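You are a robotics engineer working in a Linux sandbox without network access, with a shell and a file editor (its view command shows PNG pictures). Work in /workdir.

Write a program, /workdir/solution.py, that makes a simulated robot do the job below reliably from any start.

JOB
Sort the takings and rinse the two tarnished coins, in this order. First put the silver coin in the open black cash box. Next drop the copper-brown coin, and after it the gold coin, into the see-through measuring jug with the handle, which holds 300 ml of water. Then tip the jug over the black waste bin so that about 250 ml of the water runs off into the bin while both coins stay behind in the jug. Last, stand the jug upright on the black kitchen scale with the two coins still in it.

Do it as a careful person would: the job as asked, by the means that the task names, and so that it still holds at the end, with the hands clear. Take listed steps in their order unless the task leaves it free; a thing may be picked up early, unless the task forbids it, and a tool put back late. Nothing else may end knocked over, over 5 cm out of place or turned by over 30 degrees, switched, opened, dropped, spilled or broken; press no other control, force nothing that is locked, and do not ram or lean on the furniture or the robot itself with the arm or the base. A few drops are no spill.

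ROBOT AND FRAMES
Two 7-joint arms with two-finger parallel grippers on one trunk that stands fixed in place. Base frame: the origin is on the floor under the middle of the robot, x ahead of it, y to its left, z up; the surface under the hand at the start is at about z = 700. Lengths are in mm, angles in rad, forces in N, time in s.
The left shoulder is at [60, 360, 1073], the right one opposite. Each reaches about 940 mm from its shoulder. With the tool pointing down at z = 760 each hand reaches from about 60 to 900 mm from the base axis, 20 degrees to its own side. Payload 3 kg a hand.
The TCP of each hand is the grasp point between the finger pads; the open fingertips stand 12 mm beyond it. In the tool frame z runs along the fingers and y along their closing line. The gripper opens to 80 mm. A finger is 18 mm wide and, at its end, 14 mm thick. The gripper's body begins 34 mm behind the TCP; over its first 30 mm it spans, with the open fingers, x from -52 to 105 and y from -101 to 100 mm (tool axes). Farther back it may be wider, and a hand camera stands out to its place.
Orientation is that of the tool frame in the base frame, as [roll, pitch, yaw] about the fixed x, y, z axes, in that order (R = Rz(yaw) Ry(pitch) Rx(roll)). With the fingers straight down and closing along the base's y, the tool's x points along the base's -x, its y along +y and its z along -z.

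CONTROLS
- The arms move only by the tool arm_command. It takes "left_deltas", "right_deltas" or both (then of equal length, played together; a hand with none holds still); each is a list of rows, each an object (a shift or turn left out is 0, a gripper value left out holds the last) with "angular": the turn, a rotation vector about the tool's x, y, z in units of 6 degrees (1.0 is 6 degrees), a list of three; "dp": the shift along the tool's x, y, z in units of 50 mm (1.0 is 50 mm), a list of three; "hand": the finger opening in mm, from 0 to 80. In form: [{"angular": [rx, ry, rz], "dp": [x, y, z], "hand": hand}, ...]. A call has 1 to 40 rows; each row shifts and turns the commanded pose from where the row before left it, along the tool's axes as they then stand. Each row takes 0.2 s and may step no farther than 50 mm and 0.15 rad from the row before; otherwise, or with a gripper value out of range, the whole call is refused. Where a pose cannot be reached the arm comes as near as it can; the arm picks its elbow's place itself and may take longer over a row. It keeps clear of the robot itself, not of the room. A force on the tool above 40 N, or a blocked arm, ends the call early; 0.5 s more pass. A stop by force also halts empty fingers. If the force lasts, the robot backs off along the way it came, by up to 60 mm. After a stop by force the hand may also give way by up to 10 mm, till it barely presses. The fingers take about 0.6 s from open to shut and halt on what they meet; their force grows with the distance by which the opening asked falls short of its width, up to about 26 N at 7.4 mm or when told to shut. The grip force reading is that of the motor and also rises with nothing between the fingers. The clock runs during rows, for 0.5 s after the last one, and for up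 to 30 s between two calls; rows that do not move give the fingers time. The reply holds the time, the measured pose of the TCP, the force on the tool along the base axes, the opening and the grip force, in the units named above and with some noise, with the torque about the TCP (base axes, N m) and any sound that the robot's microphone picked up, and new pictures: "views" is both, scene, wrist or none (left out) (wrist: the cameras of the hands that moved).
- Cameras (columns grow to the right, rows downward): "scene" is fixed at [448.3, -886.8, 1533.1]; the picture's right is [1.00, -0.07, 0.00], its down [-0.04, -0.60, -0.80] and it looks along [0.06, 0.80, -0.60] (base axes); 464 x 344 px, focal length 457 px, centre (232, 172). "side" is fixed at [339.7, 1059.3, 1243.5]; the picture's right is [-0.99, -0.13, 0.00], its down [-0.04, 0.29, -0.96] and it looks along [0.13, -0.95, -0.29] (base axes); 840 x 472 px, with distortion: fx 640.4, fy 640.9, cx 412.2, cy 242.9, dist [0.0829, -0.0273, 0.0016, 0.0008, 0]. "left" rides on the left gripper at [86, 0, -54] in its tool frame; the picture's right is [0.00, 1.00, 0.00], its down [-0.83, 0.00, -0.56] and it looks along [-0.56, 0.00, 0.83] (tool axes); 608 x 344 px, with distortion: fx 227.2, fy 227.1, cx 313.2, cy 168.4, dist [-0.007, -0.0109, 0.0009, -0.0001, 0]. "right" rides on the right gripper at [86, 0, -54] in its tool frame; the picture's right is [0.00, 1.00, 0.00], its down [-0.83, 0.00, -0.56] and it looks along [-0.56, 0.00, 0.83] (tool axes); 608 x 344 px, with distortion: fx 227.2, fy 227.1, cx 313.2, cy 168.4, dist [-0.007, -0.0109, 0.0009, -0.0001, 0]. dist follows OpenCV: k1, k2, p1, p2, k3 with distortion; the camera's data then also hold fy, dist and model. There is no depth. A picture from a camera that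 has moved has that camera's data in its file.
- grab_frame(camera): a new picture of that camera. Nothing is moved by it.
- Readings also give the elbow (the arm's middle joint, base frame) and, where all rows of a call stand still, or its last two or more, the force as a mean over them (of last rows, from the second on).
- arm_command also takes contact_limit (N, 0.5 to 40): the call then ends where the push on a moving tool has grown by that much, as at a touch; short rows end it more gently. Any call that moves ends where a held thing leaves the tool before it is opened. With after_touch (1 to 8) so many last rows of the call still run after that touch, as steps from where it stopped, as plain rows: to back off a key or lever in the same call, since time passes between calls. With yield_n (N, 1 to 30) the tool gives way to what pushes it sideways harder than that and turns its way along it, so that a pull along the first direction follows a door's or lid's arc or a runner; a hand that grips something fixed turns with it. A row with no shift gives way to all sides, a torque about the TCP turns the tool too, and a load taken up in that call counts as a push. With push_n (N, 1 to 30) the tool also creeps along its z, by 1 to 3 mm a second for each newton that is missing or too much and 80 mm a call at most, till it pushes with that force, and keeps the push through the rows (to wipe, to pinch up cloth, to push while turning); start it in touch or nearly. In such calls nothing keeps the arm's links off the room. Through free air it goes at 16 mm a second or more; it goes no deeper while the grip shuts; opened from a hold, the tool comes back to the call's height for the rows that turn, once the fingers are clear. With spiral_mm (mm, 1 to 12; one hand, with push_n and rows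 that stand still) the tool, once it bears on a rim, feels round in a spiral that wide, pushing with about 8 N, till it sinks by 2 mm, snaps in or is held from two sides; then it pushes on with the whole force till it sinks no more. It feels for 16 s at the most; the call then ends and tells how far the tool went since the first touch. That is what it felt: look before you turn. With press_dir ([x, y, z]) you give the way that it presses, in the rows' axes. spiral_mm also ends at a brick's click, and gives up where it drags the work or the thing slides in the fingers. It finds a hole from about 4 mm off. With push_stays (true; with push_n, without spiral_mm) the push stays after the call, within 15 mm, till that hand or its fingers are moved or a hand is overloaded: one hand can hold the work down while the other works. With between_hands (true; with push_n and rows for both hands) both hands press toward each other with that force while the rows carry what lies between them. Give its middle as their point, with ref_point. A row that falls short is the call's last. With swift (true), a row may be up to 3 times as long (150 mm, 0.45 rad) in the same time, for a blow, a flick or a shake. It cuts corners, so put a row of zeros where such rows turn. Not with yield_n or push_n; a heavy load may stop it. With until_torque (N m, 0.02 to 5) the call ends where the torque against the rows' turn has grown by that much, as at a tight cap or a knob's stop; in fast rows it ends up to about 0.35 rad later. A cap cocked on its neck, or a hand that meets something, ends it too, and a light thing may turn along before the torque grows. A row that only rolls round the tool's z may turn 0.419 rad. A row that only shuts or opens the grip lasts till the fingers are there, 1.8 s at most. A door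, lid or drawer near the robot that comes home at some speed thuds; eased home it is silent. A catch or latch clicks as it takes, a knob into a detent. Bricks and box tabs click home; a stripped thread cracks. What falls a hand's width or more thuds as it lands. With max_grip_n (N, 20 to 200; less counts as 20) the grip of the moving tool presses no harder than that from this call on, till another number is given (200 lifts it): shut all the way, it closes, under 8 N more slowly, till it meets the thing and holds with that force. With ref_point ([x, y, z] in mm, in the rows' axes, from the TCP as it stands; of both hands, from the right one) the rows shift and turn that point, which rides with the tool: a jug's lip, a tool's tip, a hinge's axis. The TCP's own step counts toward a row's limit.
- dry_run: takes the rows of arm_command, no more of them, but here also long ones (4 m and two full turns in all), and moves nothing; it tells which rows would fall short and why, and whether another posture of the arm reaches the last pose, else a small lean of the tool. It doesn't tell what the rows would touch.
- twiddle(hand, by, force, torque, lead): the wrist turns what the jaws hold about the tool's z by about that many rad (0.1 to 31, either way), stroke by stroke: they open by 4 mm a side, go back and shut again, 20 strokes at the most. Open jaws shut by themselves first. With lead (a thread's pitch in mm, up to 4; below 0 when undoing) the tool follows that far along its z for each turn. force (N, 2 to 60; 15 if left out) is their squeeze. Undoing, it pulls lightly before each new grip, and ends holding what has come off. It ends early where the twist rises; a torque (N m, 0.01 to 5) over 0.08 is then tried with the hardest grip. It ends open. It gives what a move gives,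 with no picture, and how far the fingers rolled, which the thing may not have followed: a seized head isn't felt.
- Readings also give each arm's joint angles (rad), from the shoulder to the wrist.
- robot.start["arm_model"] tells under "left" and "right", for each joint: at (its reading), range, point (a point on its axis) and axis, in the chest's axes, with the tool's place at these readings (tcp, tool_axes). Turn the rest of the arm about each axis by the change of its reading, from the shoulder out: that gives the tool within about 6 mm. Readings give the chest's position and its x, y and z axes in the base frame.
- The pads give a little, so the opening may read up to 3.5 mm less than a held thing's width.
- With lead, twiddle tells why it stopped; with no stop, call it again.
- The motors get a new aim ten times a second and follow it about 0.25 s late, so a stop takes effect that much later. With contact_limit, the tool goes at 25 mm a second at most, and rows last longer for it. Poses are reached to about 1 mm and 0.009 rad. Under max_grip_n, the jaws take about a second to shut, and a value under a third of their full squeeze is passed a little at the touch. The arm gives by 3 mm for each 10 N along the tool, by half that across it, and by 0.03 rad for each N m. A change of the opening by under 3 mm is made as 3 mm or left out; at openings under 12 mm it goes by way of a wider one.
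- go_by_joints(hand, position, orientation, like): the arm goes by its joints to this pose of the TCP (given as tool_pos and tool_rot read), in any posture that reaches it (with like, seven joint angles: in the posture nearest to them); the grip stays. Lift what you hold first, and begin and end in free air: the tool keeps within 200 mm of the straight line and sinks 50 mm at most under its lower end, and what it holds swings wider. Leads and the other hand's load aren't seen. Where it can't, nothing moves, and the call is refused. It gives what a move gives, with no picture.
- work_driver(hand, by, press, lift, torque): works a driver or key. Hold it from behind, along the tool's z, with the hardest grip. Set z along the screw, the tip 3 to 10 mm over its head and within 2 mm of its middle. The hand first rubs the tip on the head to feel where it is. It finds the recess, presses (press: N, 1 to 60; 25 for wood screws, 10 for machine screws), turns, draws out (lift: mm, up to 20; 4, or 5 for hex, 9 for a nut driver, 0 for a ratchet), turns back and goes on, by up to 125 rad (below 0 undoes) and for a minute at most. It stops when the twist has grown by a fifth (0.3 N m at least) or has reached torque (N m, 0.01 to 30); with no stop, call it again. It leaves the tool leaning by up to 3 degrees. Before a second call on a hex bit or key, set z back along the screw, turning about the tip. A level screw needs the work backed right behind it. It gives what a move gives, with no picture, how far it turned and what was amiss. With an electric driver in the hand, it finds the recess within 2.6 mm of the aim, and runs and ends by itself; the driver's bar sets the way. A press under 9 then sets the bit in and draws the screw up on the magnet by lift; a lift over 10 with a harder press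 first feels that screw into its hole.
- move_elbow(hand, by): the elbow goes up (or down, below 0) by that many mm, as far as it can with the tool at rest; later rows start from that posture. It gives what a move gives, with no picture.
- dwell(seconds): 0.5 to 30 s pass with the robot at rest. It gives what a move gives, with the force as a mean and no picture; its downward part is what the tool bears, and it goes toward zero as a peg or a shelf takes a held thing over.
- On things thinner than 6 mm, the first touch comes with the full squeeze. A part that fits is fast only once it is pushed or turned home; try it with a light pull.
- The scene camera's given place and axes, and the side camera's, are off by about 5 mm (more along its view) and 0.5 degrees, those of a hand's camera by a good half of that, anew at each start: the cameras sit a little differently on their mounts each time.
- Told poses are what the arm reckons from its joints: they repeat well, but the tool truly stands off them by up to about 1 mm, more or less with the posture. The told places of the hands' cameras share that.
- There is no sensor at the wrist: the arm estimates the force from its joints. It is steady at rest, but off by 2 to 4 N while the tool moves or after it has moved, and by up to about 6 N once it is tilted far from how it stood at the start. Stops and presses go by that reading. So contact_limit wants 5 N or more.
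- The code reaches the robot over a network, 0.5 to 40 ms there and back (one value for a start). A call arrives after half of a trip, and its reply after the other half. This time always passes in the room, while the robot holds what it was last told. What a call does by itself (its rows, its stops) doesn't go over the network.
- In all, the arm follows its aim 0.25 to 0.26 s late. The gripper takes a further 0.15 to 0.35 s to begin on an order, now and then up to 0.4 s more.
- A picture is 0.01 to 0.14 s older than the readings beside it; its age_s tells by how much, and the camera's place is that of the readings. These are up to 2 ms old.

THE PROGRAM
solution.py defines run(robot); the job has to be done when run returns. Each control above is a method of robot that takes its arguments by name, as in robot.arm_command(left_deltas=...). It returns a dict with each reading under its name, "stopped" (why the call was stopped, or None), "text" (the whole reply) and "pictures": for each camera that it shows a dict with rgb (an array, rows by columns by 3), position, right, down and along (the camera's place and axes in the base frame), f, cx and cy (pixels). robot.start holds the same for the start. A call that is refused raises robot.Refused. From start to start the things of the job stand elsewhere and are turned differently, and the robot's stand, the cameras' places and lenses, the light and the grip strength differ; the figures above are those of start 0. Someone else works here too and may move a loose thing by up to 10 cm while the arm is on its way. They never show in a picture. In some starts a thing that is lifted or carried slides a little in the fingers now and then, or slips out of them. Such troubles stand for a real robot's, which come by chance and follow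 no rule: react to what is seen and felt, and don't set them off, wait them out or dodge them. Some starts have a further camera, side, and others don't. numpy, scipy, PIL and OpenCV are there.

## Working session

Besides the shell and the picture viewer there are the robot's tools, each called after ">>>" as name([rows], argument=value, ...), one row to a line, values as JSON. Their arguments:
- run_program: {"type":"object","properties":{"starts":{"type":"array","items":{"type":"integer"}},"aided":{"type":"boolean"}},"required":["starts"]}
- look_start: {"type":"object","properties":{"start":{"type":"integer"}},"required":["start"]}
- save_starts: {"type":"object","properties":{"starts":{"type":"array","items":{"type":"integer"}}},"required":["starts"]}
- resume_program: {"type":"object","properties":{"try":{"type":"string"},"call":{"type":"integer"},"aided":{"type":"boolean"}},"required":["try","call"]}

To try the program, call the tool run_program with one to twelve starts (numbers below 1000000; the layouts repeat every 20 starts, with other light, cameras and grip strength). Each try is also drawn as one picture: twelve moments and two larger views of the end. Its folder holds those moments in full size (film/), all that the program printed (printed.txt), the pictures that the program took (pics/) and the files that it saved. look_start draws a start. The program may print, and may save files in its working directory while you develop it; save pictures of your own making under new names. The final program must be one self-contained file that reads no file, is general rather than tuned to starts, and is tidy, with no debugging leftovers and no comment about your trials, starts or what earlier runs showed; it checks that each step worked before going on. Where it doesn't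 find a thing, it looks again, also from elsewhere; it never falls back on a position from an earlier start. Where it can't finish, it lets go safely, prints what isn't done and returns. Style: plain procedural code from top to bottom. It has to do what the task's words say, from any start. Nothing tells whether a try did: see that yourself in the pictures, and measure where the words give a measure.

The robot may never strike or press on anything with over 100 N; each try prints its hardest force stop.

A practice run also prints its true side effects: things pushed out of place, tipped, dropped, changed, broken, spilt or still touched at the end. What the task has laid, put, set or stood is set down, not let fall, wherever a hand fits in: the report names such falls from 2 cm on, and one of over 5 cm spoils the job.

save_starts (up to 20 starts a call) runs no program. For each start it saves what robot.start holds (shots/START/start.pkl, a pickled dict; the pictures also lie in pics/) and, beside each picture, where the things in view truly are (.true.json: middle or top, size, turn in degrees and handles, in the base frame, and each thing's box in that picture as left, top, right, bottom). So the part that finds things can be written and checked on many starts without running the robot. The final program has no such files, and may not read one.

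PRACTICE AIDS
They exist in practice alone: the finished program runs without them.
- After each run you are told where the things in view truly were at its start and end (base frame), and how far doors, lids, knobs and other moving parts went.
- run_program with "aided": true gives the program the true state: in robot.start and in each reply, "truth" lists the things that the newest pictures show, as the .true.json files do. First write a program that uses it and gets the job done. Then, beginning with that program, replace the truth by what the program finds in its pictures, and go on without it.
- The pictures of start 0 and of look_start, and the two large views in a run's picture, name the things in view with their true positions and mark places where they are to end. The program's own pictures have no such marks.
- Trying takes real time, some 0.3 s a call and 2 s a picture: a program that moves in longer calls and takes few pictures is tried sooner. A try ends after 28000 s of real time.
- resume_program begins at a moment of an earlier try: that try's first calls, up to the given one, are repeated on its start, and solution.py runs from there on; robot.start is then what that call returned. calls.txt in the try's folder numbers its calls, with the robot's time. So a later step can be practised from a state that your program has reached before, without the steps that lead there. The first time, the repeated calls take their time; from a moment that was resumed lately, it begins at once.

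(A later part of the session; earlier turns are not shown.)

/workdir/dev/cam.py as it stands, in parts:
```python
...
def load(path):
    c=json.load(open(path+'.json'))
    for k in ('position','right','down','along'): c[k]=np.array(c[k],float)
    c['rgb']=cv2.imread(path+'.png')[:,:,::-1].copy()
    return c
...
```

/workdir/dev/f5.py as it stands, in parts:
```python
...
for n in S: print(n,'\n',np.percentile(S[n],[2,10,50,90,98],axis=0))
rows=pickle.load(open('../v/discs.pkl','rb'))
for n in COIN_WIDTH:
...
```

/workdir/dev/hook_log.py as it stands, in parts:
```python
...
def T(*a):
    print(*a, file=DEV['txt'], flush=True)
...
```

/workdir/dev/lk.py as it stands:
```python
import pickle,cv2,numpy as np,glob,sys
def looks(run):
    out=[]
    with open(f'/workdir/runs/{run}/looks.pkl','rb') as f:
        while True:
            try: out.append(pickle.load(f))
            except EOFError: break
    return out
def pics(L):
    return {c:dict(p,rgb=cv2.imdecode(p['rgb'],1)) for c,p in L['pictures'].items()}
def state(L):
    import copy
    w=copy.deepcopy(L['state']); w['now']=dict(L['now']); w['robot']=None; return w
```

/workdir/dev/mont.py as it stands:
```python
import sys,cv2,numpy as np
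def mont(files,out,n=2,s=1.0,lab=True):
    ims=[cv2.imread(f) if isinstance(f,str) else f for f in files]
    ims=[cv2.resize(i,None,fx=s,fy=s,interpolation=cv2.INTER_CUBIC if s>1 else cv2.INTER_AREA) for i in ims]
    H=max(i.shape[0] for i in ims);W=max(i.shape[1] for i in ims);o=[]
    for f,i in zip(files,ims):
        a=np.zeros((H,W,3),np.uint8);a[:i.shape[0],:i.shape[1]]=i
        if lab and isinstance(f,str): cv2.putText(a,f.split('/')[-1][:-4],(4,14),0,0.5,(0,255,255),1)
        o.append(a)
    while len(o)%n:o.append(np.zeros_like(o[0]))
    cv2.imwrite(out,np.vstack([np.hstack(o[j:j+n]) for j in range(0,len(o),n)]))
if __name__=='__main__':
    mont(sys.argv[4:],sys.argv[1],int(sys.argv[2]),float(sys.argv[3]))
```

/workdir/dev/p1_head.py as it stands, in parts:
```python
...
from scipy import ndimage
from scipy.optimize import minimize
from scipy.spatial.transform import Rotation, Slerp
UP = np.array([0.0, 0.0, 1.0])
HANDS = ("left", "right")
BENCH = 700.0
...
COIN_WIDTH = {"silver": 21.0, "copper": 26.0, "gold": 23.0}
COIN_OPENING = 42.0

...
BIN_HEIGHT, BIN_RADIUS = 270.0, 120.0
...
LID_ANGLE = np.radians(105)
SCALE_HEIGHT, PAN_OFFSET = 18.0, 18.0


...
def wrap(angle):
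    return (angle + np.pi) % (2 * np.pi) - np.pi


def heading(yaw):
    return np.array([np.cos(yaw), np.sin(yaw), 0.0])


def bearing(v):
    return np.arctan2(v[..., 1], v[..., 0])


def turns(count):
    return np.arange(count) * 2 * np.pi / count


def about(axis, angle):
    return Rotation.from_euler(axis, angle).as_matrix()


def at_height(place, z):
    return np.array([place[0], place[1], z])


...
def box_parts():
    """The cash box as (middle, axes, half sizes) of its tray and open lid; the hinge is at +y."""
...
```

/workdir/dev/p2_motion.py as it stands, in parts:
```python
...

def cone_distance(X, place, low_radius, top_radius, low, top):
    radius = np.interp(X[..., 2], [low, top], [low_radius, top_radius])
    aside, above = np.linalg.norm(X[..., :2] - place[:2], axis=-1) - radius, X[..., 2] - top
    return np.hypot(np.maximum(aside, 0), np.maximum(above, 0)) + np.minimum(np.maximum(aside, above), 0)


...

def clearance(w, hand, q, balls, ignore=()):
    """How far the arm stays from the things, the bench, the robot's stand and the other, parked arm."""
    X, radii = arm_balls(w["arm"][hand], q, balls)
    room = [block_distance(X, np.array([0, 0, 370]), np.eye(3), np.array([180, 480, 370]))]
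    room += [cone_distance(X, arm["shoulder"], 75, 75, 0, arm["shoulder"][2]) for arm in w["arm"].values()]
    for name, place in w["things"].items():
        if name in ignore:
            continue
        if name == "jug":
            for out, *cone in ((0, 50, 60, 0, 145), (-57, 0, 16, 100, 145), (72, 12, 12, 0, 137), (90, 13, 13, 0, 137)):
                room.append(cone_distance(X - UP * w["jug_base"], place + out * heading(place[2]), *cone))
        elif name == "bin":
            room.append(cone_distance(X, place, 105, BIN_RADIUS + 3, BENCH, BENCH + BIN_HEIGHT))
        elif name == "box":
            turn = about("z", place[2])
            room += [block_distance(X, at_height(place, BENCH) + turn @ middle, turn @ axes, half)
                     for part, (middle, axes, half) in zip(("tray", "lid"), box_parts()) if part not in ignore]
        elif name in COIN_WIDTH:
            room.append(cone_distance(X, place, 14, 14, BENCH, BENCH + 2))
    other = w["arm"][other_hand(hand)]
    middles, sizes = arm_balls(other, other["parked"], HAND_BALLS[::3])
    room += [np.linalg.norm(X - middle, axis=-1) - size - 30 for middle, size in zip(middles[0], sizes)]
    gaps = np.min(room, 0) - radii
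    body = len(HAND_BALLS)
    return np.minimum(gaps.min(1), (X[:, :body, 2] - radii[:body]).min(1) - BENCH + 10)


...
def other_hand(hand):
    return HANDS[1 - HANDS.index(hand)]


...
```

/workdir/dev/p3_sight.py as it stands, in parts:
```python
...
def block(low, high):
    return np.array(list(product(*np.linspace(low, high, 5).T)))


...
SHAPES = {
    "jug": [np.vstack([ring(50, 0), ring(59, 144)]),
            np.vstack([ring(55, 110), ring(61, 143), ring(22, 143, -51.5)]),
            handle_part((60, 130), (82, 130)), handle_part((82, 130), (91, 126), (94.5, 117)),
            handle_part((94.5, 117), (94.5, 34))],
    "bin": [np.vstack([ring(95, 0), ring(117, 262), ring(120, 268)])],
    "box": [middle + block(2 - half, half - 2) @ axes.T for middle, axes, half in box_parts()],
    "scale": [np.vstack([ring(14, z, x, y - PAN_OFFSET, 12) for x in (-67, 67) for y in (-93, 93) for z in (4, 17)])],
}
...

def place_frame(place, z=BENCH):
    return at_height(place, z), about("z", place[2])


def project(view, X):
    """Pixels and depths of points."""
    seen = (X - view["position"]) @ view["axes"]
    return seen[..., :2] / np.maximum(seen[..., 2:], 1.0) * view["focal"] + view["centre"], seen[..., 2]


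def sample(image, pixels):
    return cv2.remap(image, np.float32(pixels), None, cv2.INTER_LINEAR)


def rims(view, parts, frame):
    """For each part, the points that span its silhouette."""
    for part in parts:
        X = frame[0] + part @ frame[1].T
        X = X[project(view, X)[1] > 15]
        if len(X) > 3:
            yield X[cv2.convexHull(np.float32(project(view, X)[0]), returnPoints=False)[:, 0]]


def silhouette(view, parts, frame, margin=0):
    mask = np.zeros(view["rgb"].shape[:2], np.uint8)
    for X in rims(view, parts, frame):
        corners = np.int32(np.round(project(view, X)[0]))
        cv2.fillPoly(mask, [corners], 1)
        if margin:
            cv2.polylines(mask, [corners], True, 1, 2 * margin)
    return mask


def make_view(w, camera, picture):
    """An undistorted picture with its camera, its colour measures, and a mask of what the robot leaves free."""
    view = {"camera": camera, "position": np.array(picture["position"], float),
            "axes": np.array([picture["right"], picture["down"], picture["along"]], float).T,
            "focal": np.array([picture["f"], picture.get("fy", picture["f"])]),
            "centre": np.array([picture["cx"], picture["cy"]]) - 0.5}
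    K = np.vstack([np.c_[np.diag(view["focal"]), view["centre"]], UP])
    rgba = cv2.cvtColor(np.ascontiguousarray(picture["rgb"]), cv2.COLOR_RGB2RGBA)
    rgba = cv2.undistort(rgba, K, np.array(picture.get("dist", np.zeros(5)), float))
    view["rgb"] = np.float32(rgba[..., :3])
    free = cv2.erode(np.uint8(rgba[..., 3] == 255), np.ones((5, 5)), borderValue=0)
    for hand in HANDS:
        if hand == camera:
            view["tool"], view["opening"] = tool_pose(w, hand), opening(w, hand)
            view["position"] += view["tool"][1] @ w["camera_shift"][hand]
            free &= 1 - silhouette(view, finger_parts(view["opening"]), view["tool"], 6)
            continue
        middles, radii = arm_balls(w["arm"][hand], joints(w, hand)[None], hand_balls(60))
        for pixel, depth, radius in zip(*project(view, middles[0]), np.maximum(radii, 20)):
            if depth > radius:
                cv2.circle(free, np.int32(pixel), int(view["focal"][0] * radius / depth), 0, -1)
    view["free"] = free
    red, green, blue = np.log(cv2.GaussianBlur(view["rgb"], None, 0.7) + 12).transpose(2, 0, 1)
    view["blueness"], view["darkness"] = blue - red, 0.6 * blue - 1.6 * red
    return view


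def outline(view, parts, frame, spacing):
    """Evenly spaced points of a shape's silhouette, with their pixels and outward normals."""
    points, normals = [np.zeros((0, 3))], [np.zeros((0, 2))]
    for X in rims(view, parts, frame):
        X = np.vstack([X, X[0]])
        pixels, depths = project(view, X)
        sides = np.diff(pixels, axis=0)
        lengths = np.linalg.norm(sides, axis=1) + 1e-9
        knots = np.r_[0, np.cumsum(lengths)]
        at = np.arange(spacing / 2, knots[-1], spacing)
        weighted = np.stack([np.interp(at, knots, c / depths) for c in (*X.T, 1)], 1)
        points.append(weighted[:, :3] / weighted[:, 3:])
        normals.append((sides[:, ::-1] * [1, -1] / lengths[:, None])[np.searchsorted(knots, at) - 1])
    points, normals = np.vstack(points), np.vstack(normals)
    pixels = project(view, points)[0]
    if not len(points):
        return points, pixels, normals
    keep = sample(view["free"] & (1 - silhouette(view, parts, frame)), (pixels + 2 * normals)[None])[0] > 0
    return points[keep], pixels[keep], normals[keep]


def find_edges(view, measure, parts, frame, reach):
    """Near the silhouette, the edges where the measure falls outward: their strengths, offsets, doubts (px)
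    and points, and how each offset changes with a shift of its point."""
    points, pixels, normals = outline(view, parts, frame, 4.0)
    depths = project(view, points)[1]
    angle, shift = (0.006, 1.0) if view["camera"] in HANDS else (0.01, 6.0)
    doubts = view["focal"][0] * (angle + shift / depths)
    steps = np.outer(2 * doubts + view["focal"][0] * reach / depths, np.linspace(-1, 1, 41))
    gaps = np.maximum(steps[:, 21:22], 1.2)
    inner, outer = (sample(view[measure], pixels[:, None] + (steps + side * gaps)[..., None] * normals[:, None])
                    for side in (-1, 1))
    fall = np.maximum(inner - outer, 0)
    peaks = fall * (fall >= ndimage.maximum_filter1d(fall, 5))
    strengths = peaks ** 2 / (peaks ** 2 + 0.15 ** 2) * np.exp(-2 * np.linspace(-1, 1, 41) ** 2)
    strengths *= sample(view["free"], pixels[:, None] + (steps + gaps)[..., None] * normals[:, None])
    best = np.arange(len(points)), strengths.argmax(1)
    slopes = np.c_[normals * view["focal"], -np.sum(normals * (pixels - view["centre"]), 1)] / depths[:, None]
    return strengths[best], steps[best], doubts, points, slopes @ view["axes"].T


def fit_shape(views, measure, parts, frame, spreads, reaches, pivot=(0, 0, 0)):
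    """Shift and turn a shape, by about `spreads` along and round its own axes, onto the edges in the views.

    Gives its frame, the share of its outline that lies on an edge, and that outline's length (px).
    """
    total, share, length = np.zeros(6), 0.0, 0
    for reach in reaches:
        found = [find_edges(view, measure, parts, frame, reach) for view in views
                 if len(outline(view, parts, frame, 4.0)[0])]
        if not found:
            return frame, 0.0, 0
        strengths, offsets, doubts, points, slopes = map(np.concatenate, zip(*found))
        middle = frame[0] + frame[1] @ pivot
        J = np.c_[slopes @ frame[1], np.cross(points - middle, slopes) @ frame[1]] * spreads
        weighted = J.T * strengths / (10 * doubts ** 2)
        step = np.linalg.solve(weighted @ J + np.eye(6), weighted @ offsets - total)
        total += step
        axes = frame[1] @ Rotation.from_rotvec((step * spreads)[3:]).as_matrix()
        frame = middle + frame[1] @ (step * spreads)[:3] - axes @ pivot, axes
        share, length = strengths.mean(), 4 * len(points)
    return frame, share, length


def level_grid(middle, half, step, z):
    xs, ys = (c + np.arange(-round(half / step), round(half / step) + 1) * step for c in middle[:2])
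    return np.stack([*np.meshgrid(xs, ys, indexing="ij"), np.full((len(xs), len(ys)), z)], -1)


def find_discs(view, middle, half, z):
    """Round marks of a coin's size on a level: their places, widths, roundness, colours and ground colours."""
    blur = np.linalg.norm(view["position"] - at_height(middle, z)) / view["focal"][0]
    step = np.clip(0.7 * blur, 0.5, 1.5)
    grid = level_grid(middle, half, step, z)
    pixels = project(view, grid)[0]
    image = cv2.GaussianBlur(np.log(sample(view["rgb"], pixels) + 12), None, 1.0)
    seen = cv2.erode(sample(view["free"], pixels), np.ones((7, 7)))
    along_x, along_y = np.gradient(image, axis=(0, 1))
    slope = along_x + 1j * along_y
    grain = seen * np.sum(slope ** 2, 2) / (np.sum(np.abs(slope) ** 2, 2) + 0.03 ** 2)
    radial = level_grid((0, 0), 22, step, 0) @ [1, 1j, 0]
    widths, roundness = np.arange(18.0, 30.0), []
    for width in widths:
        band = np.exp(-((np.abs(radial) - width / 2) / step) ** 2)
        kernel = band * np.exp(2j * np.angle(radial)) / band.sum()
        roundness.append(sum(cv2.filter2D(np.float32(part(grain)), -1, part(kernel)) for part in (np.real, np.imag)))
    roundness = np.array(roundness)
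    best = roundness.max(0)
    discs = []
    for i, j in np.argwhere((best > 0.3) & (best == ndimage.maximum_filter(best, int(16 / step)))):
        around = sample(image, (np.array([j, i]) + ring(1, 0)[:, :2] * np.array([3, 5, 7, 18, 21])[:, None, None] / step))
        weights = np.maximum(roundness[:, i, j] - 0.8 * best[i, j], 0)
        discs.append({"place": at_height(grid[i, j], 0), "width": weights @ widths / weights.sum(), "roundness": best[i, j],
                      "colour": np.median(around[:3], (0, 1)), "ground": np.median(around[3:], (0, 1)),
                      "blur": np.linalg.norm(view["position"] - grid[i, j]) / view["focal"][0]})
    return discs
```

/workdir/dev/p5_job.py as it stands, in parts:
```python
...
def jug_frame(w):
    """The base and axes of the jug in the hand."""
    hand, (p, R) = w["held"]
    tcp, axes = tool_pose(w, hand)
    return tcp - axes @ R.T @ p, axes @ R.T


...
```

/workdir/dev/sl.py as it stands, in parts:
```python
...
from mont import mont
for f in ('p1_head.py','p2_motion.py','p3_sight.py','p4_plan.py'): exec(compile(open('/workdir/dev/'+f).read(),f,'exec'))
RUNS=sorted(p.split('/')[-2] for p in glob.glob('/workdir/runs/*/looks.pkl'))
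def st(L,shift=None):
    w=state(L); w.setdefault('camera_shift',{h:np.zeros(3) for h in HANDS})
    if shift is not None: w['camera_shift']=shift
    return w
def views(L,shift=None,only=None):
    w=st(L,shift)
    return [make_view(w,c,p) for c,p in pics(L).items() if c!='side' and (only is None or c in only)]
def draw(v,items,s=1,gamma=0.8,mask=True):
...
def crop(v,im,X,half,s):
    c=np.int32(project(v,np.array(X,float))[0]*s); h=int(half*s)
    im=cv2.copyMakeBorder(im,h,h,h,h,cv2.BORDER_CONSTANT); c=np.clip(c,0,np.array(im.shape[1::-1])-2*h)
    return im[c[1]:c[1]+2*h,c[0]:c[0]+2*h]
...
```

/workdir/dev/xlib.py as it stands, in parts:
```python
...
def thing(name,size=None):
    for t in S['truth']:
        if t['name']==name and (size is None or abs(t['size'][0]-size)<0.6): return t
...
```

```bash
cd /workdir/dev; python3 - <<'E'
# --- shapes move to the head; solids shared by collision checks and the search
s=open('p1_head.py').read()
s=s.replace('''SCALE_HEIGHT, PAN_OFFSET = 18.0, 18.0
''','''BOX_FLOOR = 4.0
SCALE_HALF = np.array([81.0, 107.0, 9.0])
SCALE_HEIGHT, PAN_OFFSET = 18.0, 18.0
''')
s=s.rstrip('\n')+'''


def place_frame(place, z=BENCH):
    return at_height(place, z), about("z", place[2])


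def cone_distance(X, place, low_radius, top_radius, low, top):
    radius = np.interp(X[..., 2], [low, top], [low_radius, top_radius])
    aside, above = np.linalg.norm(X[..., :2] - place[:2], axis=-1) - radius, X[..., 2] - top
    return np.hypot(np.maximum(aside, 0), np.maximum(above, 0)) + np.minimum(np.maximum(aside, above), 0)


def block_distance(X, middle, axes, half):
    outside = np.abs((X - middle) @ axes) - half
    return np.linalg.norm(np.maximum(outside, 0), axis=-1) + np.minimum(outside.max(-1), 0)


def solid_distance(name, X, ignore=()):
    """How far points in a thing's own frame are outside it."""
    if name == "jug":
        cones = (0, 50, 60, 0, 145), (-57, 0, 16, 100, 145), (72, 12, 12, 0, 137), (90, 13, 13, 0, 137)
        return np.min([cone_distance(X, (out, 0), *cone) for out, *cone in cones], 0)
    if name == "box":
        return np.min([block_distance(X, *solid) for part, solid in zip(("tray", "lid"), box_parts())
                       if part not in ignore], 0)
    if name == "scale":
        return block_distance(X, (0, -PAN_OFFSET, SCALE_HALF[2]), np.eye(3), SCALE_HALF)
    if name == "bin":
        return cone_distance(X, (0, 0), 99, BIN_RADIUS + 3, 0, BIN_HEIGHT)
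    return cone_distance(X, (0, 0), 14, 14, 0, 2)


def ground(w, place):
    """The height of what a thing at this place stands on."""
    for name, height in (("scale", SCALE_HEIGHT), ("box", BOX_FLOOR)):
        if name in w["things"]:
            origin, axes = place_frame(w["things"][name])
            if solid_distance(name, (at_height(place, BENCH + 9) - origin) @ axes) < 0:
                return BENCH + height
    return BENCH


def thing_frame(w, name):
    place = w["things"][name]
    return place_frame(place, BENCH if name in ("bin", "box", "scale") else ground(w, place))


'''
open('p1_head.py','w').write(s)
s=open('p2_motion.py').read()
a=s.index('def cone_distance'); b=s.index('def clearance'); s=s[:a]+s[b:]
a=s.index('    for name, place in w["things"].items():\n        if name in ignore'); b=s.index('    other = w["arm"][other_hand(hand)]')
s=s[:a]+'''    for name in set(w["things"]) - set(ignore):
        origin, axes = thing_frame(w, name)
        room.append(solid_distance(name, (X - origin) @ axes, ignore))
'''+s[b:]
open('p2_motion.py','w').write(s)

s=open('p3_sight.py').read()
s=s.replace('''def place_frame(place, z=BENCH):
    return at_height(place, z), about("z", place[2])


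''','')
s=s.replace('''def sample(image, pixels):
''','''def ramp(values, zero, one):
    return np.clip((values - zero) / (one - zero), 0, 1)


def sample(image, pixels):
    if not pixels.size:
        return np.zeros(pixels.shape[:-1], image.dtype)
''')
s=s.replace('''    view["blueness"], view["darkness"] = blue - red, 0.6 * blue - 1.6 * red
''','''    view["blueness"], view["darkness"] = blue - red, 0.6 * blue - 1.6 * red
    view["wood"] = np.float32((red - blue > 0.75) & (red - green > 0.3) & (green - blue > 0.2))
    dimness = np.median(np.append(red[view["wood"] > 0], 5.0)) - red
    view["black"] = np.float32(ramp(blue - red, -0.85, -0.55) * ramp(dimness, -0.3, 0.7))
    view["clear"] = np.float32(ramp(blue - red, -0.6, -0.05) * ramp(dimness, 0.95, 0.6) * ramp(dimness, -0.7, -0.1))
''')
s=s.replace('''    if not len(points):
        return points, pixels, normals
''','')
s=s.replace('''        found = [find_edges(view, measure, parts, frame, reach) for view in views
                 if len(outline(view, parts, frame, 4.0)[0])]
        if not found:
            return frame, 0.0, 0
        strengths, offsets, doubts, points, slopes = map(np.concatenate, zip(*found))
''','''        found = [find_edges(view, measure, parts, frame, reach) for view in views]
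        strengths, offsets, doubts, points, slopes = map(np.concatenate, zip(*found))
''')
s=s.replace("share, length = strengths.mean(), 4 * len(points)","share, length = strengths.sum() / (len(points) + 10), 4 * len(points)")
s+='''
# ---------------------------------------------------------------- finding things

# For each thing: its colour, the measure that falls at its outline, and the heights at which it is sought.
LOOKS = {"bin": ("black", "darkness", (15, 130, 250)), "box": ("black", "darkness", (8, 45, 120, 190)),
         "jug": ("clear", "blueness", (10, 70, 130)), "scale": ("black", "darkness", (9,))}


def uncovered(w, view, name):
    """The view without what the jug in the hand and the known things in front hide of a thing."""
    def distance(other):
        return np.linalg.norm(thing_frame(w, other)[0] + UP * SHAPES[other][0][:, 2].mean() - view["position"])

    free = view["free"].copy()
    for other in SHAPES.keys() & w["things"].keys() - {name}:
        if other == "jug" and w["held"]:
            free &= 1 - silhouette(view, SHAPES["jug"], jug_frame(w), 6)
        elif name not in w["things"] or distance(other) < distance(name):
            free &= 1 - silhouette(view, SHAPES[other], thing_frame(w, other), 3)
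    return dict(view, free=free)


def likely_places(views, name, middle, half):
    """Where the views agree on a body of the thing's colour and cross sections."""
    colour, _, levels = LOOKS[name]
    step, margin = (4, 34) if name == "jug" else (8, 28)
    yaws, scores = turns(1 if name == "bin" else 24), 0
    for z in levels:
        grid = level_grid(middle, half + step * margin, step, BENCH + z)
        total, count = 0.2 * np.log(0.3), 0.2
        for view in views:
            pixels = project(view, grid)[0]
            seen = sample(view["free"], pixels)
            total, count = total + seen * np.log(sample(view[colour], pixels) + 0.05), count + seen
        filled = np.float32(np.exp(total / count))
        outside = solid_distance(name, level_grid((0, 0), step * margin, step, z) @ about("z", yaws[:, None])[:, None])
        bands = -outside * np.exp(-(outside / (4 * step)) ** 2)
        scores += np.array([cv2.filter2D(filled, -1, np.maximum(band, 0) / band[band > 0].sum()
                                         - np.minimum(band, 0) / band[band < 0].sum()) for band in bands])
    grid, scores = grid[margin:-margin, margin:-margin], scores[:, margin:-margin, margin:-margin]
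    best = scores.max(0)
    spots = sorted(np.argwhere(best == ndimage.maximum_filter(best, 13)), key=lambda ij: -best[ij[0], ij[1]])
    places = []
    for (i, j), count in zip(spots, (3, 1, 1)):
        near = scores[:, max(i - 3, 0):i + 4, max(j - 3, 0):j + 4].max((1, 2))
        peaks = np.flatnonzero(near == ndimage.maximum_filter1d(near, 3, mode="wrap"))
        places += [at_height(grid[i, j], yaws[k]) for k in peaks[np.argsort(-near[peaks])][:count]]
    return places


def fit_place(w, views, name, place):
    """The place near this one that suits the views best, the share of outline found there and its length."""
    frame = place_frame(place, ground(w, place) if name == "jug" else BENCH)
    spreads = [30, 30, 0, 0, 0, 0 if name == "bin" else 0.3]
    (origin, axes), share, length = fit_shape(views, LOOKS[name][1], SHAPES[name], frame, spreads, (22, 14, 7, 3, 0, 0))
    return at_height(origin, bearing(axes[:, 0])), share, length
'''
open('p3_sight.py','w').write(s)
E
cat > f6.py <<'E'
from sl import *
SH=pickle.load(open('../v/shift.pkl','rb'))
for run in RUNS:
    Ls=looks(run); T=Ls[5]['truth']; w=st(Ls[5],SH[run]); w['things']={}
    V=[v for L in Ls[:5] for v in views(L,SH[run])]; o=run; t0=time.time()
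    for n in LOOKS:
        U=[uncovered(w,v,n) for v in V]
        P=likely_places(U,n,(650,0),520)
        F=[fit_place(w,U,n,p) for p in P]
        k=int(np.argmax([f[1] for f in F])); p=F[k][0]; w['things'][n]=p
        ye=np.degrees(wrap(p[2]-T[n][2])) if n!='bin' else 0
        others=[f[1] for f in F if np.linalg.norm(f[0][:2]-p[:2])>45]; alt=[f[1] for f in F if np.linalg.norm(f[0][:2]-p[:2])<=45 and abs(wrap(f[0][2]-p[2]))>0.2]
        o+=f' | {n} k{k} c{np.linalg.norm(P[k][:2]-T[n][:2]):.0f} e{np.linalg.norm(p[:2]-T[n][:2]):.1f} y{ye:.0f} s{F[k][1]:.2f} o{max(others+[0]):.2f} a{max(alt+[0]):.2f}'
    print(o,round(time.time()-t0,1))
E
python3 f6.py
```

```text
008_start0 | bin k0 c4 e1.1 y0 s0.70 o0.29 a0.00 | box k3 c15 e7.9 y-0 s0.72 o0.32 a0.00 | jug k0 c3 e2.7 y-0 s0.81 o0.34 a0.61 | scale k0 c32 e35.3 y180 s0.85 o0.36 a0.85 2.6
009_start1 | bin k0 c17 e2.0 y0 s0.79 o0.20 a0.00 | box k0 c22 e5.2 y0 s0.62 o0.26 a0.45 | jug k0 c5 e2.4 y0 s0.77 o0.26 a0.60 | scale k0 c3 e2.5 y0 s0.84 o0.54 a0.61 2.1
009_start10 | bin k0 c11 e0.8 y0 s0.78 o0.19 a0.00 | box k0 c7 e0.9 y-0 s0.68 o0.34 a0.18 | jug k0 c3 e0.7 y-0 s0.79 o0.21 a0.64 | scale k0 c0 e0.7 y-0 s0.85 o0.51 a0.58 1.9
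009_start13 | bin k0 c12 e1.1 y0 s0.72 o0.25 a0.00 | box k3 c14 e7.9 y0 s0.65 o0.31 a0.00 | jug k0 c4 e2.7 y0 s0.75 o0.30 a0.62 | scale k0 c6 e3.5 y-0 s0.85 o0.33 a0.61 2.0
009_start2 | bin k0 c7 e0.8 y0 s0.77 o0.26 a0.00 | box k3 c13 e3.9 y-0 s0.60 o0.38 a0.00 | jug k0 c1 e1.7 y0 s0.74 o0.24 a0.57 | scale k0 c28 e36.4 y-180 s0.86 o0.31 a0.86 2.0
009_start3 | bin k0 c12 e4.9 y0 s0.72 o0.22 a0.00 | box k0 c10 e3.5 y0 s0.65 o0.33 a0.39 | jug k0 c5 e1.9 y-1 s0.71 o0.30 a0.54 | scale k0 c6 e2.7 y-0 s0.81 o0.54 a0.58 2.4
009_start4 | bin k0 c10 e4.9 y0 s0.74 o0.21 a0.00 | box k0 c7 e5.0 y-1 s0.57 o0.30 a0.22 | jug k0 c4 e2.7 y0 s0.68 o0.27 a0.51 | scale k0 c34 e30.6 y180 s0.77 o0.56 a0.77 2.2
010_start22 | bin k0 c2 e2.4 y0 s0.76 o0.24 a0.00 | box k3 c3 e2.3 y-0 s0.59 o0.38 a0.00 | jug k0 c4 e1.8 y0 s0.76 o0.38 a0.58 | scale k0 c1 e3.2 y-0 s0.83 o0.37 a0.59 2.1
010_start25 | bin k0 c11 e1.2 y0 s0.75 o0.25 a0.00 | box k3 c13 e3.2 y-0 s0.57 o0.35 a0.00 | jug k0 c3 e1.4 y-0 s0.76 o0.32 a0.56 | scale k0 c8 e2.7 y-0 s0.85 o0.58 a0.59 2.1
010_start26 | bin k0 c4 e0.8 y0 s0.76 o0.23 a0.00 | box k0 c10 e1.4 y-0 s0.68 o0.26 a0.33 | jug k0 c2 e1.4 y1 s0.82 o0.29 a0.64 | scale k0 c6 e1.5 y-0 s0.86 o0.55 a0.57 1.9
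010_start27 | bin k0 c11 e2.2 y0 s0.76 o0.21 a0.00 | box k3 c6 e1.3 y-0 s0.60 o0.35 a0.00 | jug k0 c2 e2.2 y0 s0.72 o0.29 a0.54 | scale k0 c38 e39.1 y180 s0.85 o0.51 a0.85 1.9
010_start29 | bin k0 c9 e2.2 y0 s0.76 o0.24 a0.00 | box k0 c11 e1.2 y0 s0.74 o0.31 a0.50 | jug k0 c2 e1.2 y-0 s0.76 o0.20 a0.58 | scale k0 c3 e2.3 y-0 s0.85 o0.60 a0.61 1.9
010_start31 | bin k0 c6 e3.6 y0 s0.79 o0.22 a0.00 | box k3 c8 e3.6 y-0 s0.61 o0.37 a0.00 | jug k0 c2 e1.8 y-0 s0.74 o0.30 a0.55 | scale k0 c33 e33.9 y180 s0.84 o0.59 a0.83 1.9
010_start32 | bin k0 c12 e1.3 y0 s0.74 o0.24 a0.00 | box k3 c14 e3.1 y-0 s0.64 o0.35 a0.00 | jug k0 c3 e1.1 y0 s0.71 o0.26 a0.54 | scale k0 c34 e37.6 y-180 s0.80 o0.29 a0.80 1.9
010_start36 | bin k0 c1 e0.9 y0 s0.76 o0.28 a0.00 | box k0 c10 e2.8 y1 s0.64 o0.28 a0.39 | jug k0 c2 e0.8 y1 s0.75 o0.30 a0.60 | scale k0 c3 e0.9 y-0 s0.83 o0.50 a0.59 2.0
```

```bash
cd /workdir/dev; cat > f7.py <<'E'
from sl import *
SH=pickle.load(open('../v/shift.pkl','rb')); ims=[]
for run in ('008_start0','009_start13','009_start2'):
    Ls=looks(run); T=Ls[5]['truth']; w=st(Ls[5],SH[run]); w['things']={'bin':T['bin']}
    V=[v for L in Ls[:5] for v in views(L,SH[run])]
    U=[uncovered(w,v,'box') for v in V]
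    print(T['box'],[p.round(1) for p in likely_places(U,'box',(650,0),520)])
    p=fit_place(w,U,'box',T['box'])[0]
    for k in (0,1,6):
        v=V[k]; im=draw(v,[(SHAPES['box'],place_frame(T['box']),(0,255,0)),(SHAPES['box'],place_frame(p),(0,0,255))],1.8,0.6)
        ims.append(crop(v,im,at_height(p,780),120,1.8))
mont(ims,'../v/a.png',3,1)
E
python3 f7.py
```

```text
[ 773.   -312.     -3.09] [array([762. ,  88. ,   3.1]), array([762.,  88.,   0.]), array([762. ,  88. ,   1.8]), array([ 786. , -320. ,    3.1]), array([ 258. , -256. ,    3.1])]
[ 815.   -368.     -2.95] [array([802. ,  48. ,   3.1]), array([802.,  48.,   0.]), array([802. ,  48. ,   1.8]), array([ 826. , -376. ,    3.4]), array([ 298. , -344. ,    3.1])]
[ 595.   -269.      2.51] [array([874. ,  16. ,   2.4]), array([874. ,  16. ,   5.5]), array([874. ,  16. ,   1.3]), array([ 602. , -280. ,    2.6]), array([434. , 248. ,   0.8])]
```

View /workdir/v/a.png

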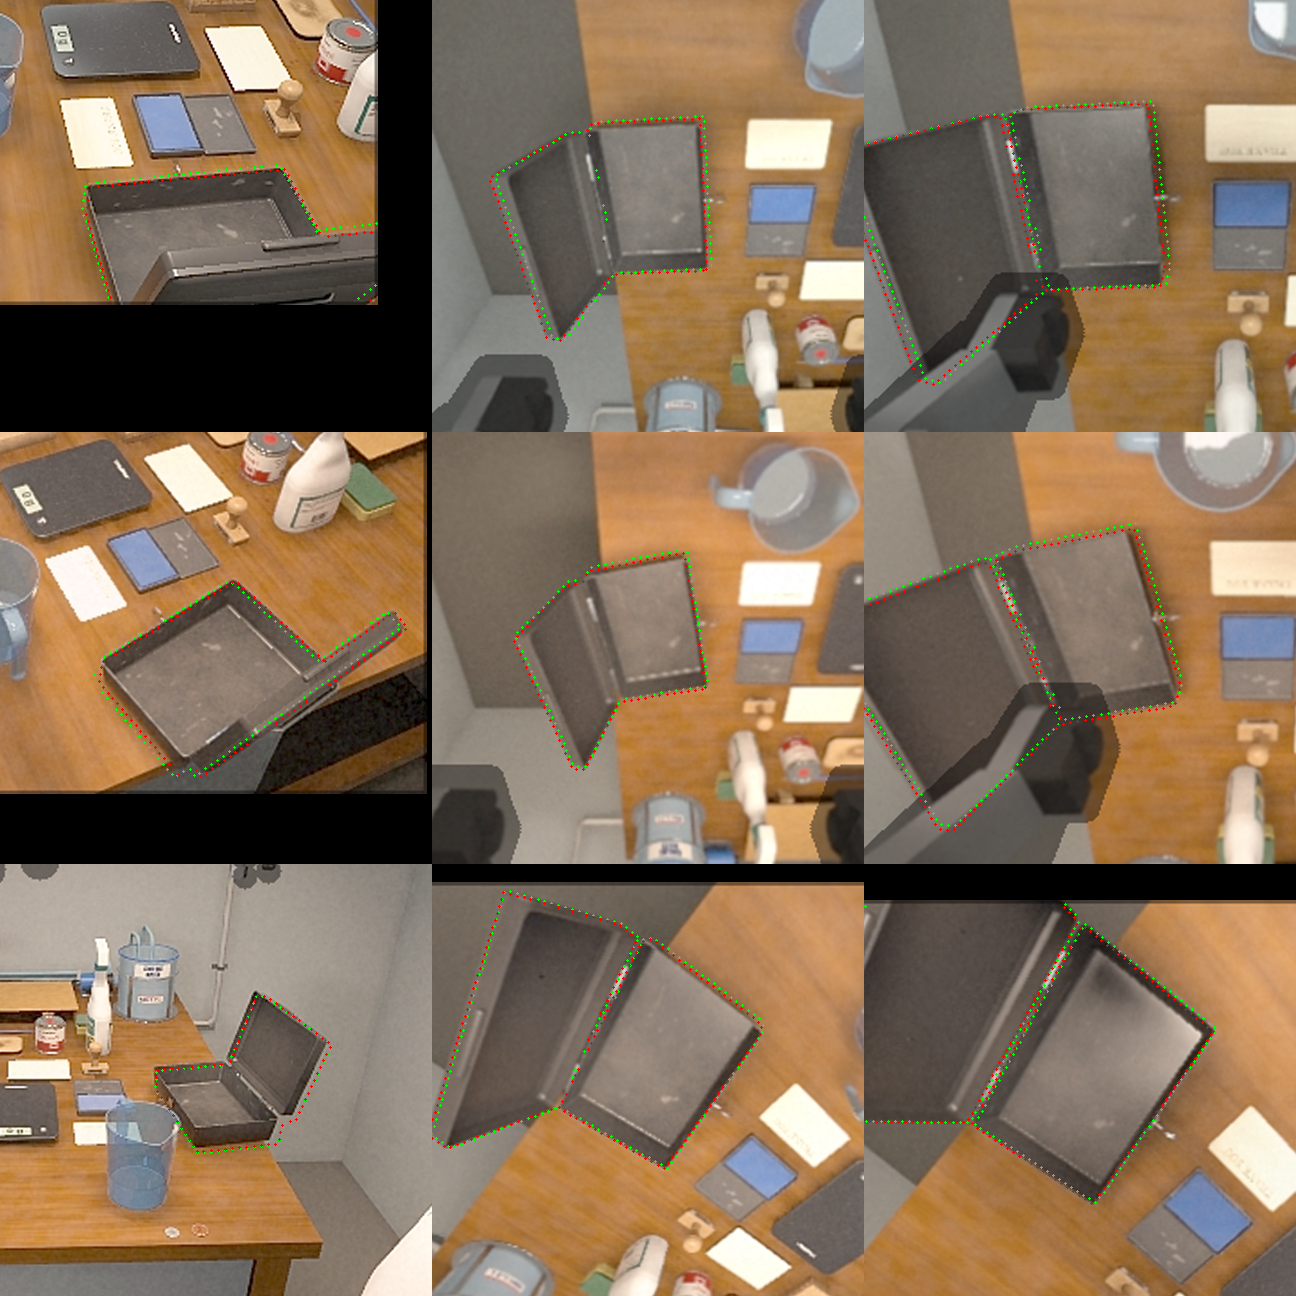

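```bash
cd /workdir/dev; python3 - <<'E'
s=open('p3_sight.py').read()
s=s.replace('''    "box": [middle + block(2 - half, half - 2) @ axes.T for middle, axes, half in box_parts()],
''','''    "box": [np.vstack([block((-120, -79, 0), (120, 79, 6)), block((-123, -82, 8), (123, 82, 53))]),
            box_parts()[1][0] + block((-123, -83, -12), (123, 88, 12)) @ box_parts()[1][1].T],
''')
open('p3_sight.py','w').write(s)
E
cat > f8.py <<'E'
from sl import *
SH=pickle.load(open('../v/shift.pkl','rb')); ims=[]
for run in RUNS[:3]:
    Ls=looks(run); T=Ls[5]['truth']
    v=views(Ls[2],SH[run])[0]; o,a=place_frame(T['scale'],718)
    g=level_grid((0,0),130,1,0)@a.T+o
    im=np.uint8(sample(v['rgb'],project(v,g)[0])[:,:,::-1].copy())
    for k in range(0,261,20): cv2.line(im,(k+10,0),(k+10,4),(0,255,0)); cv2.line(im,(0,k+10),(4,k+10),(0,255,0))
    ims.append(im)
rows=pickle.load(open('../v/discs.pkl','rb'))
F=[x for x in rows if x['name'] is None and x['roundness']>0.72]
print(len(F))
cache={}; tiles=[]
for x in sorted(F,key=lambda x:-x['roundness'])[:72]:
    k=(x['run'],x['i'],x['cam'])
    if x['run'] not in cache: cache[x['run']]=looks(x['run'])[:5]
    v=views(cache[x['run']][x['i']],SH[x['run']],only=[x['cam']])[0]
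    im=np.uint8(sample(v['rgb'],project(v,level_grid(x['place'],32,1,702))[0])[:,:,::-1].copy())
    cv2.putText(im,f"{x['roundness']*100:.0f} {x['cam'][0]}",(1,9),0,0.33,(0,255,0)); tiles.append(im)
mont(tiles,'../v/b.png',12,1.2); mont(ims,'../v/c.png',3,1.2)
a,b=cv2.imread('../v/b.png'),cv2.imread('../v/c.png'); W=min(a.shape[1],b.shape[1]); cv2.imwrite('../v/a.png',np.vstack([a[:,:W],b[:,:W]]))
E
python3 f8.py
```

```text
551
```

View /workdir/v/a.png

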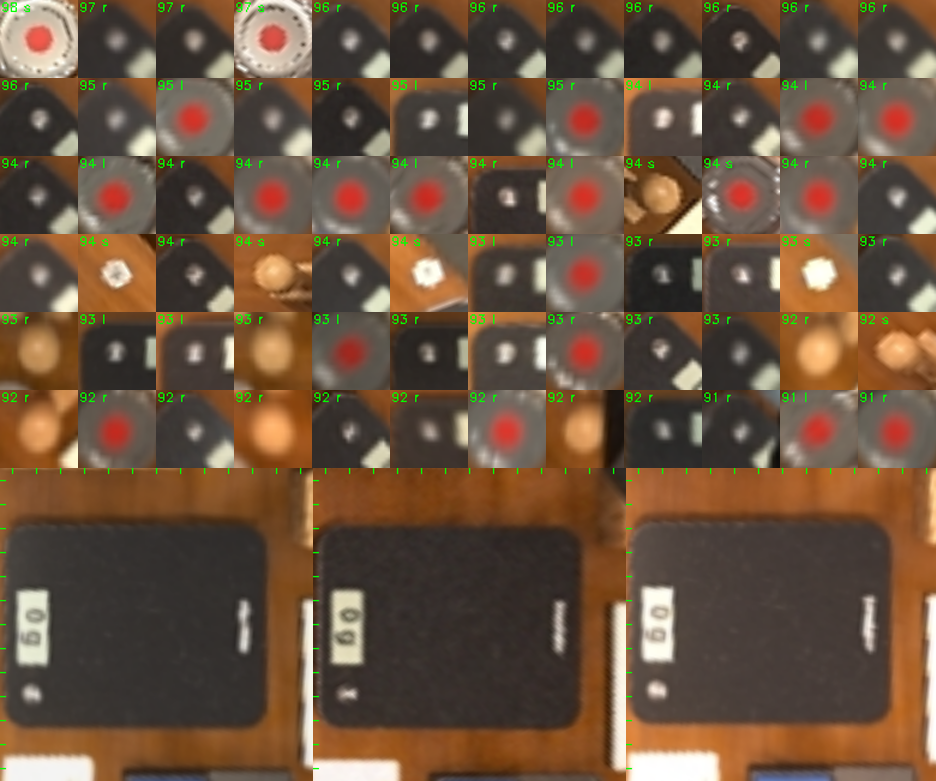

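```bash
cd /workdir/dev; python3 - <<'E'
s=open('p3_sight.py').read()
s=s.replace("for (i, j), count in zip(spots, (3, 1, 1)):","for (i, j), count in zip(spots, (3, 2, 1, 1) if half > 200 else (2, 1)):")
s=s.replace('''(best > 0.3) &''','''(best > 0.55) &''')
s+='''

def display_light(views, place):
    """How bright the views show the spot where a scale at this place has its display."""
    origin, axes = place_frame(place, BENCH + SCALE_HEIGHT)
    spot = origin + block((-25, -110, 0), (25, -96, 0))[None] @ axes.T
    lights = [sample(view["rgb"][..., 1], project(view, spot)[0])[sample(view["free"], project(view, spot)[0]) > 0]
              for view in views]
    return np.median(np.concatenate([*lights, [0]]))


def find_thing(w, views, name, middle, half):
    """The place of the jug, box, bin or scale within `half` of a point; None if it is not seen there."""
    views = [uncovered(w, view, name) for view in views]
    fits = [fit_place(w, views, name, place) for place in likely_places(views, name, middle, half)]
    if name in w["things"]:
        place, share, length = fit_place(w, views, name, w["things"][name])
        fits.append((place, share + 0.06, length))
    place, share, length = max(fits, key=lambda fit: fit[1])
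    w["last"] = fits
    if share < 0.42:
        return None
    if name == "scale":
        turned = place + [0, 0, np.pi] - 2 * PAN_OFFSET * heading(place[2] + np.pi / 2)
        if display_light(views, turned) > display_light(views, place) + 35 and display_light(views, place) > 0:
            return turned
    return place


def coin_likeness(disc, name):
    """How well a round mark suits a coin by size, colour (unless it glares) and the wood around it."""
    tint = np.exp(-np.sum((np.diff(disc["colour"]) - COIN_TINT[name]) ** 2) / 0.07)
    size = np.exp(-((disc["width"] - COIN_WIDTH[name] - 0.7 * disc["blur"]) / 3.5) ** 2)
    on_wood = ramp(disc["ground"][0] - disc["ground"][2], 0.4, 0.7)
    return ramp(disc["roundness"], 0.55, 0.85) * size * (0.4 if disc["colour"][0] > 5.5 else tint) * (0.5 + 0.5 * on_wood)


def find_coins(w, views, names, middle, half):
    """The places of those of the coins that are seen lying within `half` of a point."""
    level = ground(w, middle) if half < 200 else BENCH
    discs = [disc for view in views for disc in find_discs(view, middle, half, level + 2)]
    spots = []
    for disc in sorted(discs, key=lambda disc: disc["doubt"]):
        votes = np.array([coin_likeness(disc, name) for name in names])
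        near = [spot for spot in spots if np.linalg.norm(spot[0] - disc["place"]) < 5 + 1.5 * disc["doubt"]]
        if near:
            near[0][1] += votes
        elif votes.max() > 0.1:
            spots.append([disc["place"], votes])
    if not spots:
        return {}
    votes = np.array([votes for _, votes in spots])
    w["last"] = spots
    return {names[n]: spots[s][0] for s, n in zip(*linear_sum_assignment(-votes)) if votes[s, n] > 0.25}
'''
s=s.replace('''"blur": np.linalg.norm(view["position"] - grid[i, j]) / view["focal"][0]})''','''"blur": depth / view["focal"][0], "doubt": doubt(view, depth) * depth / view["focal"][0]})''')
s=s.replace('''        weights = np.maximum(roundness[:, i, j]''','''        depth = np.linalg.norm(view["position"] - grid[i, j])
        weights = np.maximum(roundness[:, i, j]''')
s=s.replace('''    angle, shift = (0.006, 1.0) if view["camera"] in HANDS else (0.01, 6.0)
    doubts = view["focal"][0] * (angle + shift / depths)
''','''    doubts = doubt(view, depths)
''')
s=s.replace('''def ramp(''','''def doubt(view, depth):
    """By how many pixels the camera's told place and axes may mislead."""
    angle, shift = (0.006, 1.0) if view["camera"] in HANDS else (0.01, 6.0)
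    return view["focal"][0] * (angle + shift / depth)


def ramp(''',1)
s=s.replace('''"jug": ("clear", "blueness", (10, 70, 130)), "scale": ("black", "darkness", (9,))}''','''"box": ("black", "darkness", (8, 45, 120, 190))}''').replace('''(15, 130, 250)), "box": ("black", "darkness", (8, 45, 120, 190)),
         "box"''','''(15, 130, 250)), "jug": ("clear", "blueness", (10, 70, 130)),
         "scale": ("black", "darkness", (9,)), "box"''')
open('p3_sight.py','w').write(s)
s=open('p1_head.py').read()
s=s.replace('from scipy.optimize import minimize','from scipy.optimize import linear_sum_assignment')
s=s.replace('COIN_OPENING = 42.0','''# Colours as the logarithms of green over red and of blue over green.
COIN_TINT = {"silver": (-0.07, -0.09), "copper": (-0.45, -0.45), "gold": (-0.26, -0.7)}
COIN_OPENING = 42.0''')
open('p1_head.py','w').write(s)
E
cat > f9.py <<'E'
from sl import *
SH=pickle.load(open('../v/shift.pkl','rb'))
for run in RUNS:
    Ls=looks(run); T=Ls[5]['truth']; w=st(Ls[5],SH[run]); w['things']={}
    V=[v for L in Ls[:5] for v in views(L,SH[run])]; o=run; t0=time.time()
    for n in LOOKS:
        p=find_thing(w,V,n,(650,0),520); w['things'][n]=p
        o+=f" | {n} e{np.linalg.norm(p[:2]-T[n][:2]):.1f} y{np.degrees(wrap(p[2]-T[n][2])) if n!='bin' else 0:.0f} s{max(f[1] for f in w['last']):.2f}"
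    names=list(COIN_WIDTH); C=find_coins(w,V,names,(650,0),520)
    for k,n in enumerate(names):
        vs=sorted([(v[k],np.linalg.norm(p-T[n])) for p,v in w['last']])[::-1]
        o+=f" | {n} e{np.linalg.norm(C[n]-T[n]) if n in C else -1:.1f} v{vs[0][0]:.1f}/{vs[1][0]:.1f}"
    print(o,round(time.time()-t0,1))
E
python3 f9.py
```

```text
008_start0 | bin e1.1 y0 s0.70 | jug e2.7 y-0 s0.81 | scale e4.1 y-0 s0.85 | box e7.5 y-0 s0.71 | silver e688.5 v1.8/1.6 | copper e5.0 v1.8/1.0 | gold e1.6 v2.7/0.7 5.8
009_start1 | bin e2.0 y0 s0.79 | jug e2.6 y0 s0.77 | scale e2.4 y0 s0.84 | box e3.4 y-0 s0.67 | silver e2.0 v2.2/0.9 | copper e1.6 v1.8/0.9 | gold e1.0 v5.4/0.7 6.0
009_start10 | bin e0.8 y0 s0.78 | jug e0.7 y-0 s0.79 | scale e0.7 y-0 s0.85 | box e0.8 y-0 s0.70 | silver e1.8 v1.2/1.2 | copper e1.1 v0.9/0.4 | gold e1.8 v1.9/1.1 5.8
009_start13 | bin e1.1 y0 s0.72 | jug e3.0 y0 s0.75 | scale e3.5 y-0 s0.85 | box e7.4 y0 s0.66 | silver e0.5 v3.6/1.5 | copper e0.5 v3.4/0.9 | gold e3.2 v4.2/2.0 6.1
009_start2 | bin e0.8 y0 s0.77 | jug e1.7 y0 s0.74 | scale e0.4 y0 s0.86 | box e3.7 y-1 s0.61 | silver e3.2 v5.1/0.9 | copper e2.9 v1.4/0.8 | gold e3.9 v5.4/0.5 6.8
009_start3 | bin e4.9 y0 s0.72 | jug e1.9 y-1 s0.71 | scale e2.7 y-0 s0.81 | box e2.9 y0 s0.68 | silver e1.5 v2.7/0.7 | copper e3.0 v1.2/1.1 | gold e0.7 v6.0/2.4 6.5
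009_start4 | bin e4.9 y0 s0.74 | jug e2.7 y0 s0.67 | scale e6.1 y-0 s0.75 | box e4.5 y-0 s0.60 | silver e5.4 v3.5/1.2 | copper e4.1 v1.5/0.8 | gold e5.1 v6.2/1.3 6.1
010_start22 | bin e2.4 y0 s0.76 | jug e1.8 y0 s0.76 | scale e3.2 y-0 s0.83 | box e1.6 y-1 s0.59 | silver e1.8 v3.8/0.7 | copper e2.9 v1.6/1.4 | gold e1.8 v5.8/1.1 6.9
010_start25 | bin e1.2 y0 s0.75 | jug e1.4 y-0 s0.76 | scale e2.7 y-0 s0.85 | box e4.8 y-0 s0.60 | silver e0.7 v1.7/1.0 | copper e2.5 v1.4/0.8 | gold e2.9 v5.0/0.9 5.9
010_start26 | bin e0.8 y0 s0.76 | jug e1.4 y1 s0.82 | scale e1.5 y-0 s0.86 | box e1.3 y-0 s0.67 | silver e2.7 v3.2/1.4 | copper e1.5 v3.5/0.7 | gold e1.8 v4.4/2.0 6.0
010_start27 | bin e2.2 y0 s0.76 | jug e2.2 y0 s0.73 | scale e3.1 y-0 s0.85 | box e3.2 y0 s0.60 | silver e335.7 v1.7/1.1 | copper e1.1 v1.0/0.8 | gold e3.6 v5.4/1.1 6.0
010_start29 | bin e2.2 y0 s0.76 | jug e1.0 y0 s0.77 | scale e2.2 y-0 s0.82 | box e0.5 y0 s0.76 | silver e0.5 v1.2/1.1 | copper e1.8 v1.3/0.7 | gold e1.1 v4.7/1.0 5.6
010_start31 | bin e3.6 y0 s0.79 | jug e1.8 y-0 s0.73 | scale e2.1 y-0 s0.84 | box e4.0 y-0 s0.64 | silver e2.5 v3.2/1.8 | copper e2.1 v1.4/0.9 | gold e1.0 v5.0/0.7 5.6
010_start32 | bin e1.3 y0 s0.74 | jug e1.1 y0 s0.72 | scale e1.6 y0 s0.80 | box e2.6 y-0 s0.69 | silver e3.5 v3.4/0.9 | copper e3.0 v1.3/0.9 | gold e2.2 v6.2/0.6 5.7
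010_start36 | bin e0.9 y0 s0.76 | jug e0.9 y1 s0.75 | scale e0.9 y-0 s0.79 | box e1.6 y0 s0.66 | silver e0.7 v4.3/0.8 | copper e1.5 v1.6/0.9 | gold e1.1 v6.0/0.7 5.5
```

```bash
cd /workdir/dev; cat > f10.py <<'E'
from sl import *
SH=pickle.load(open('../v/shift.pkl','rb')); rng=np.random.default_rng(0)
from collections import defaultdict
S=defaultdict(list); tt=[]
for run in RUNS:
    Ls=looks(run)
    for i,L in enumerate(Ls):
        if L['tag']!='check': continue
        n=L['name']; t=L['truth'][n]; w=st(L,SH[run]); 
        if n in COIN_WIDTH and L['raw'][n]['centre'][2]>702: continue
        t0=time.time(); V=views(L,SH[run]); t1=time.time()
        for moved in (0,1):
            prior=t+moved*(heading(rng.uniform(0,6.3))*rng.uniform(20,100)+[0,0,rng.uniform(-.5,.5)])
            if n in COIN_WIDTH:
                prior[2]=0
                names=[c for c in COIN_WIDTH if c in w['things']]
                t2=time.time(); p=find_coins(w,V,names,prior,125).get(n); q=max([v[names.index(n)] for _,v in w['last']]) if p is not None else 0; ln=0
            else:
                w['things'][n]=prior; t2=time.time(); p=find_thing(w,V,n,prior,110); _,q,ln=max(w['last'],key=lambda f:f[1])
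            tt.append((t1-t0,time.time()-t2))
            e=np.linalg.norm(p[:2]-t[:2]) if p is not None else 999; ye=0 if n in COIN_WIDTH or n=='bin' or p is None else abs(np.degrees(wrap(p[2]-t[2])))
            key=(n,'held' if w['held'] else '',moved); S[key].append((e,ye,q,ln))
            if e>(3 if n in COIN_WIDTH else 10) or ye>6: print(run,i,key,f'e{e:.1f} y{ye:.0f} q{q:.2f} len{ln}')
for k in sorted(S):
    a=np.array(S[k]); print(k,len(a),'e',np.percentile(a[:,0],[50,90,100]),'yaw',np.percentile(a[:,1],[50,90,100]),'q',np.percentile(a[:,2],[0,10,50]),'len',np.percentile(a[:,3],[0,10,50]))
print(np.mean(tt,0),np.max(tt,0))
E
python3 f10.py
```

```text
008_start0 6 ('jug', '', 1) e1.7 y123 q0.65 len740
008_start0 12 ('jug', '', 1) e0.6 y83 q0.76 len684
008_start0 24 ('jug', '', 1) e6.9 y120 q0.59 len1260Traceback (most recent call last):
  File "/workdir/dev/f10.py", line 19, in <module>
    w['things'][n]=prior; t2=time.time(); p=find_thing(w,V,n,prior,110); _,q,ln=max(w['last'],key=lambda f:f[1])
                                            ~~~~~~~~~~^^^^^^^^^^^^^^^^^
  File "p3_sight.py", line 273, in find_thing
    views = [uncovered(w, view, name) for view in views]
             ~~~~~~~~~^^^^^^^^^^^^^^^
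  File "p3_sight.py", line 220, in uncovered
    free &= 1 - silhouette(view, SHAPES["jug"], jug_frame(w), 6)
                                                ^^^^^^^^^
NameError: name 'jug_frame' is not defined
```

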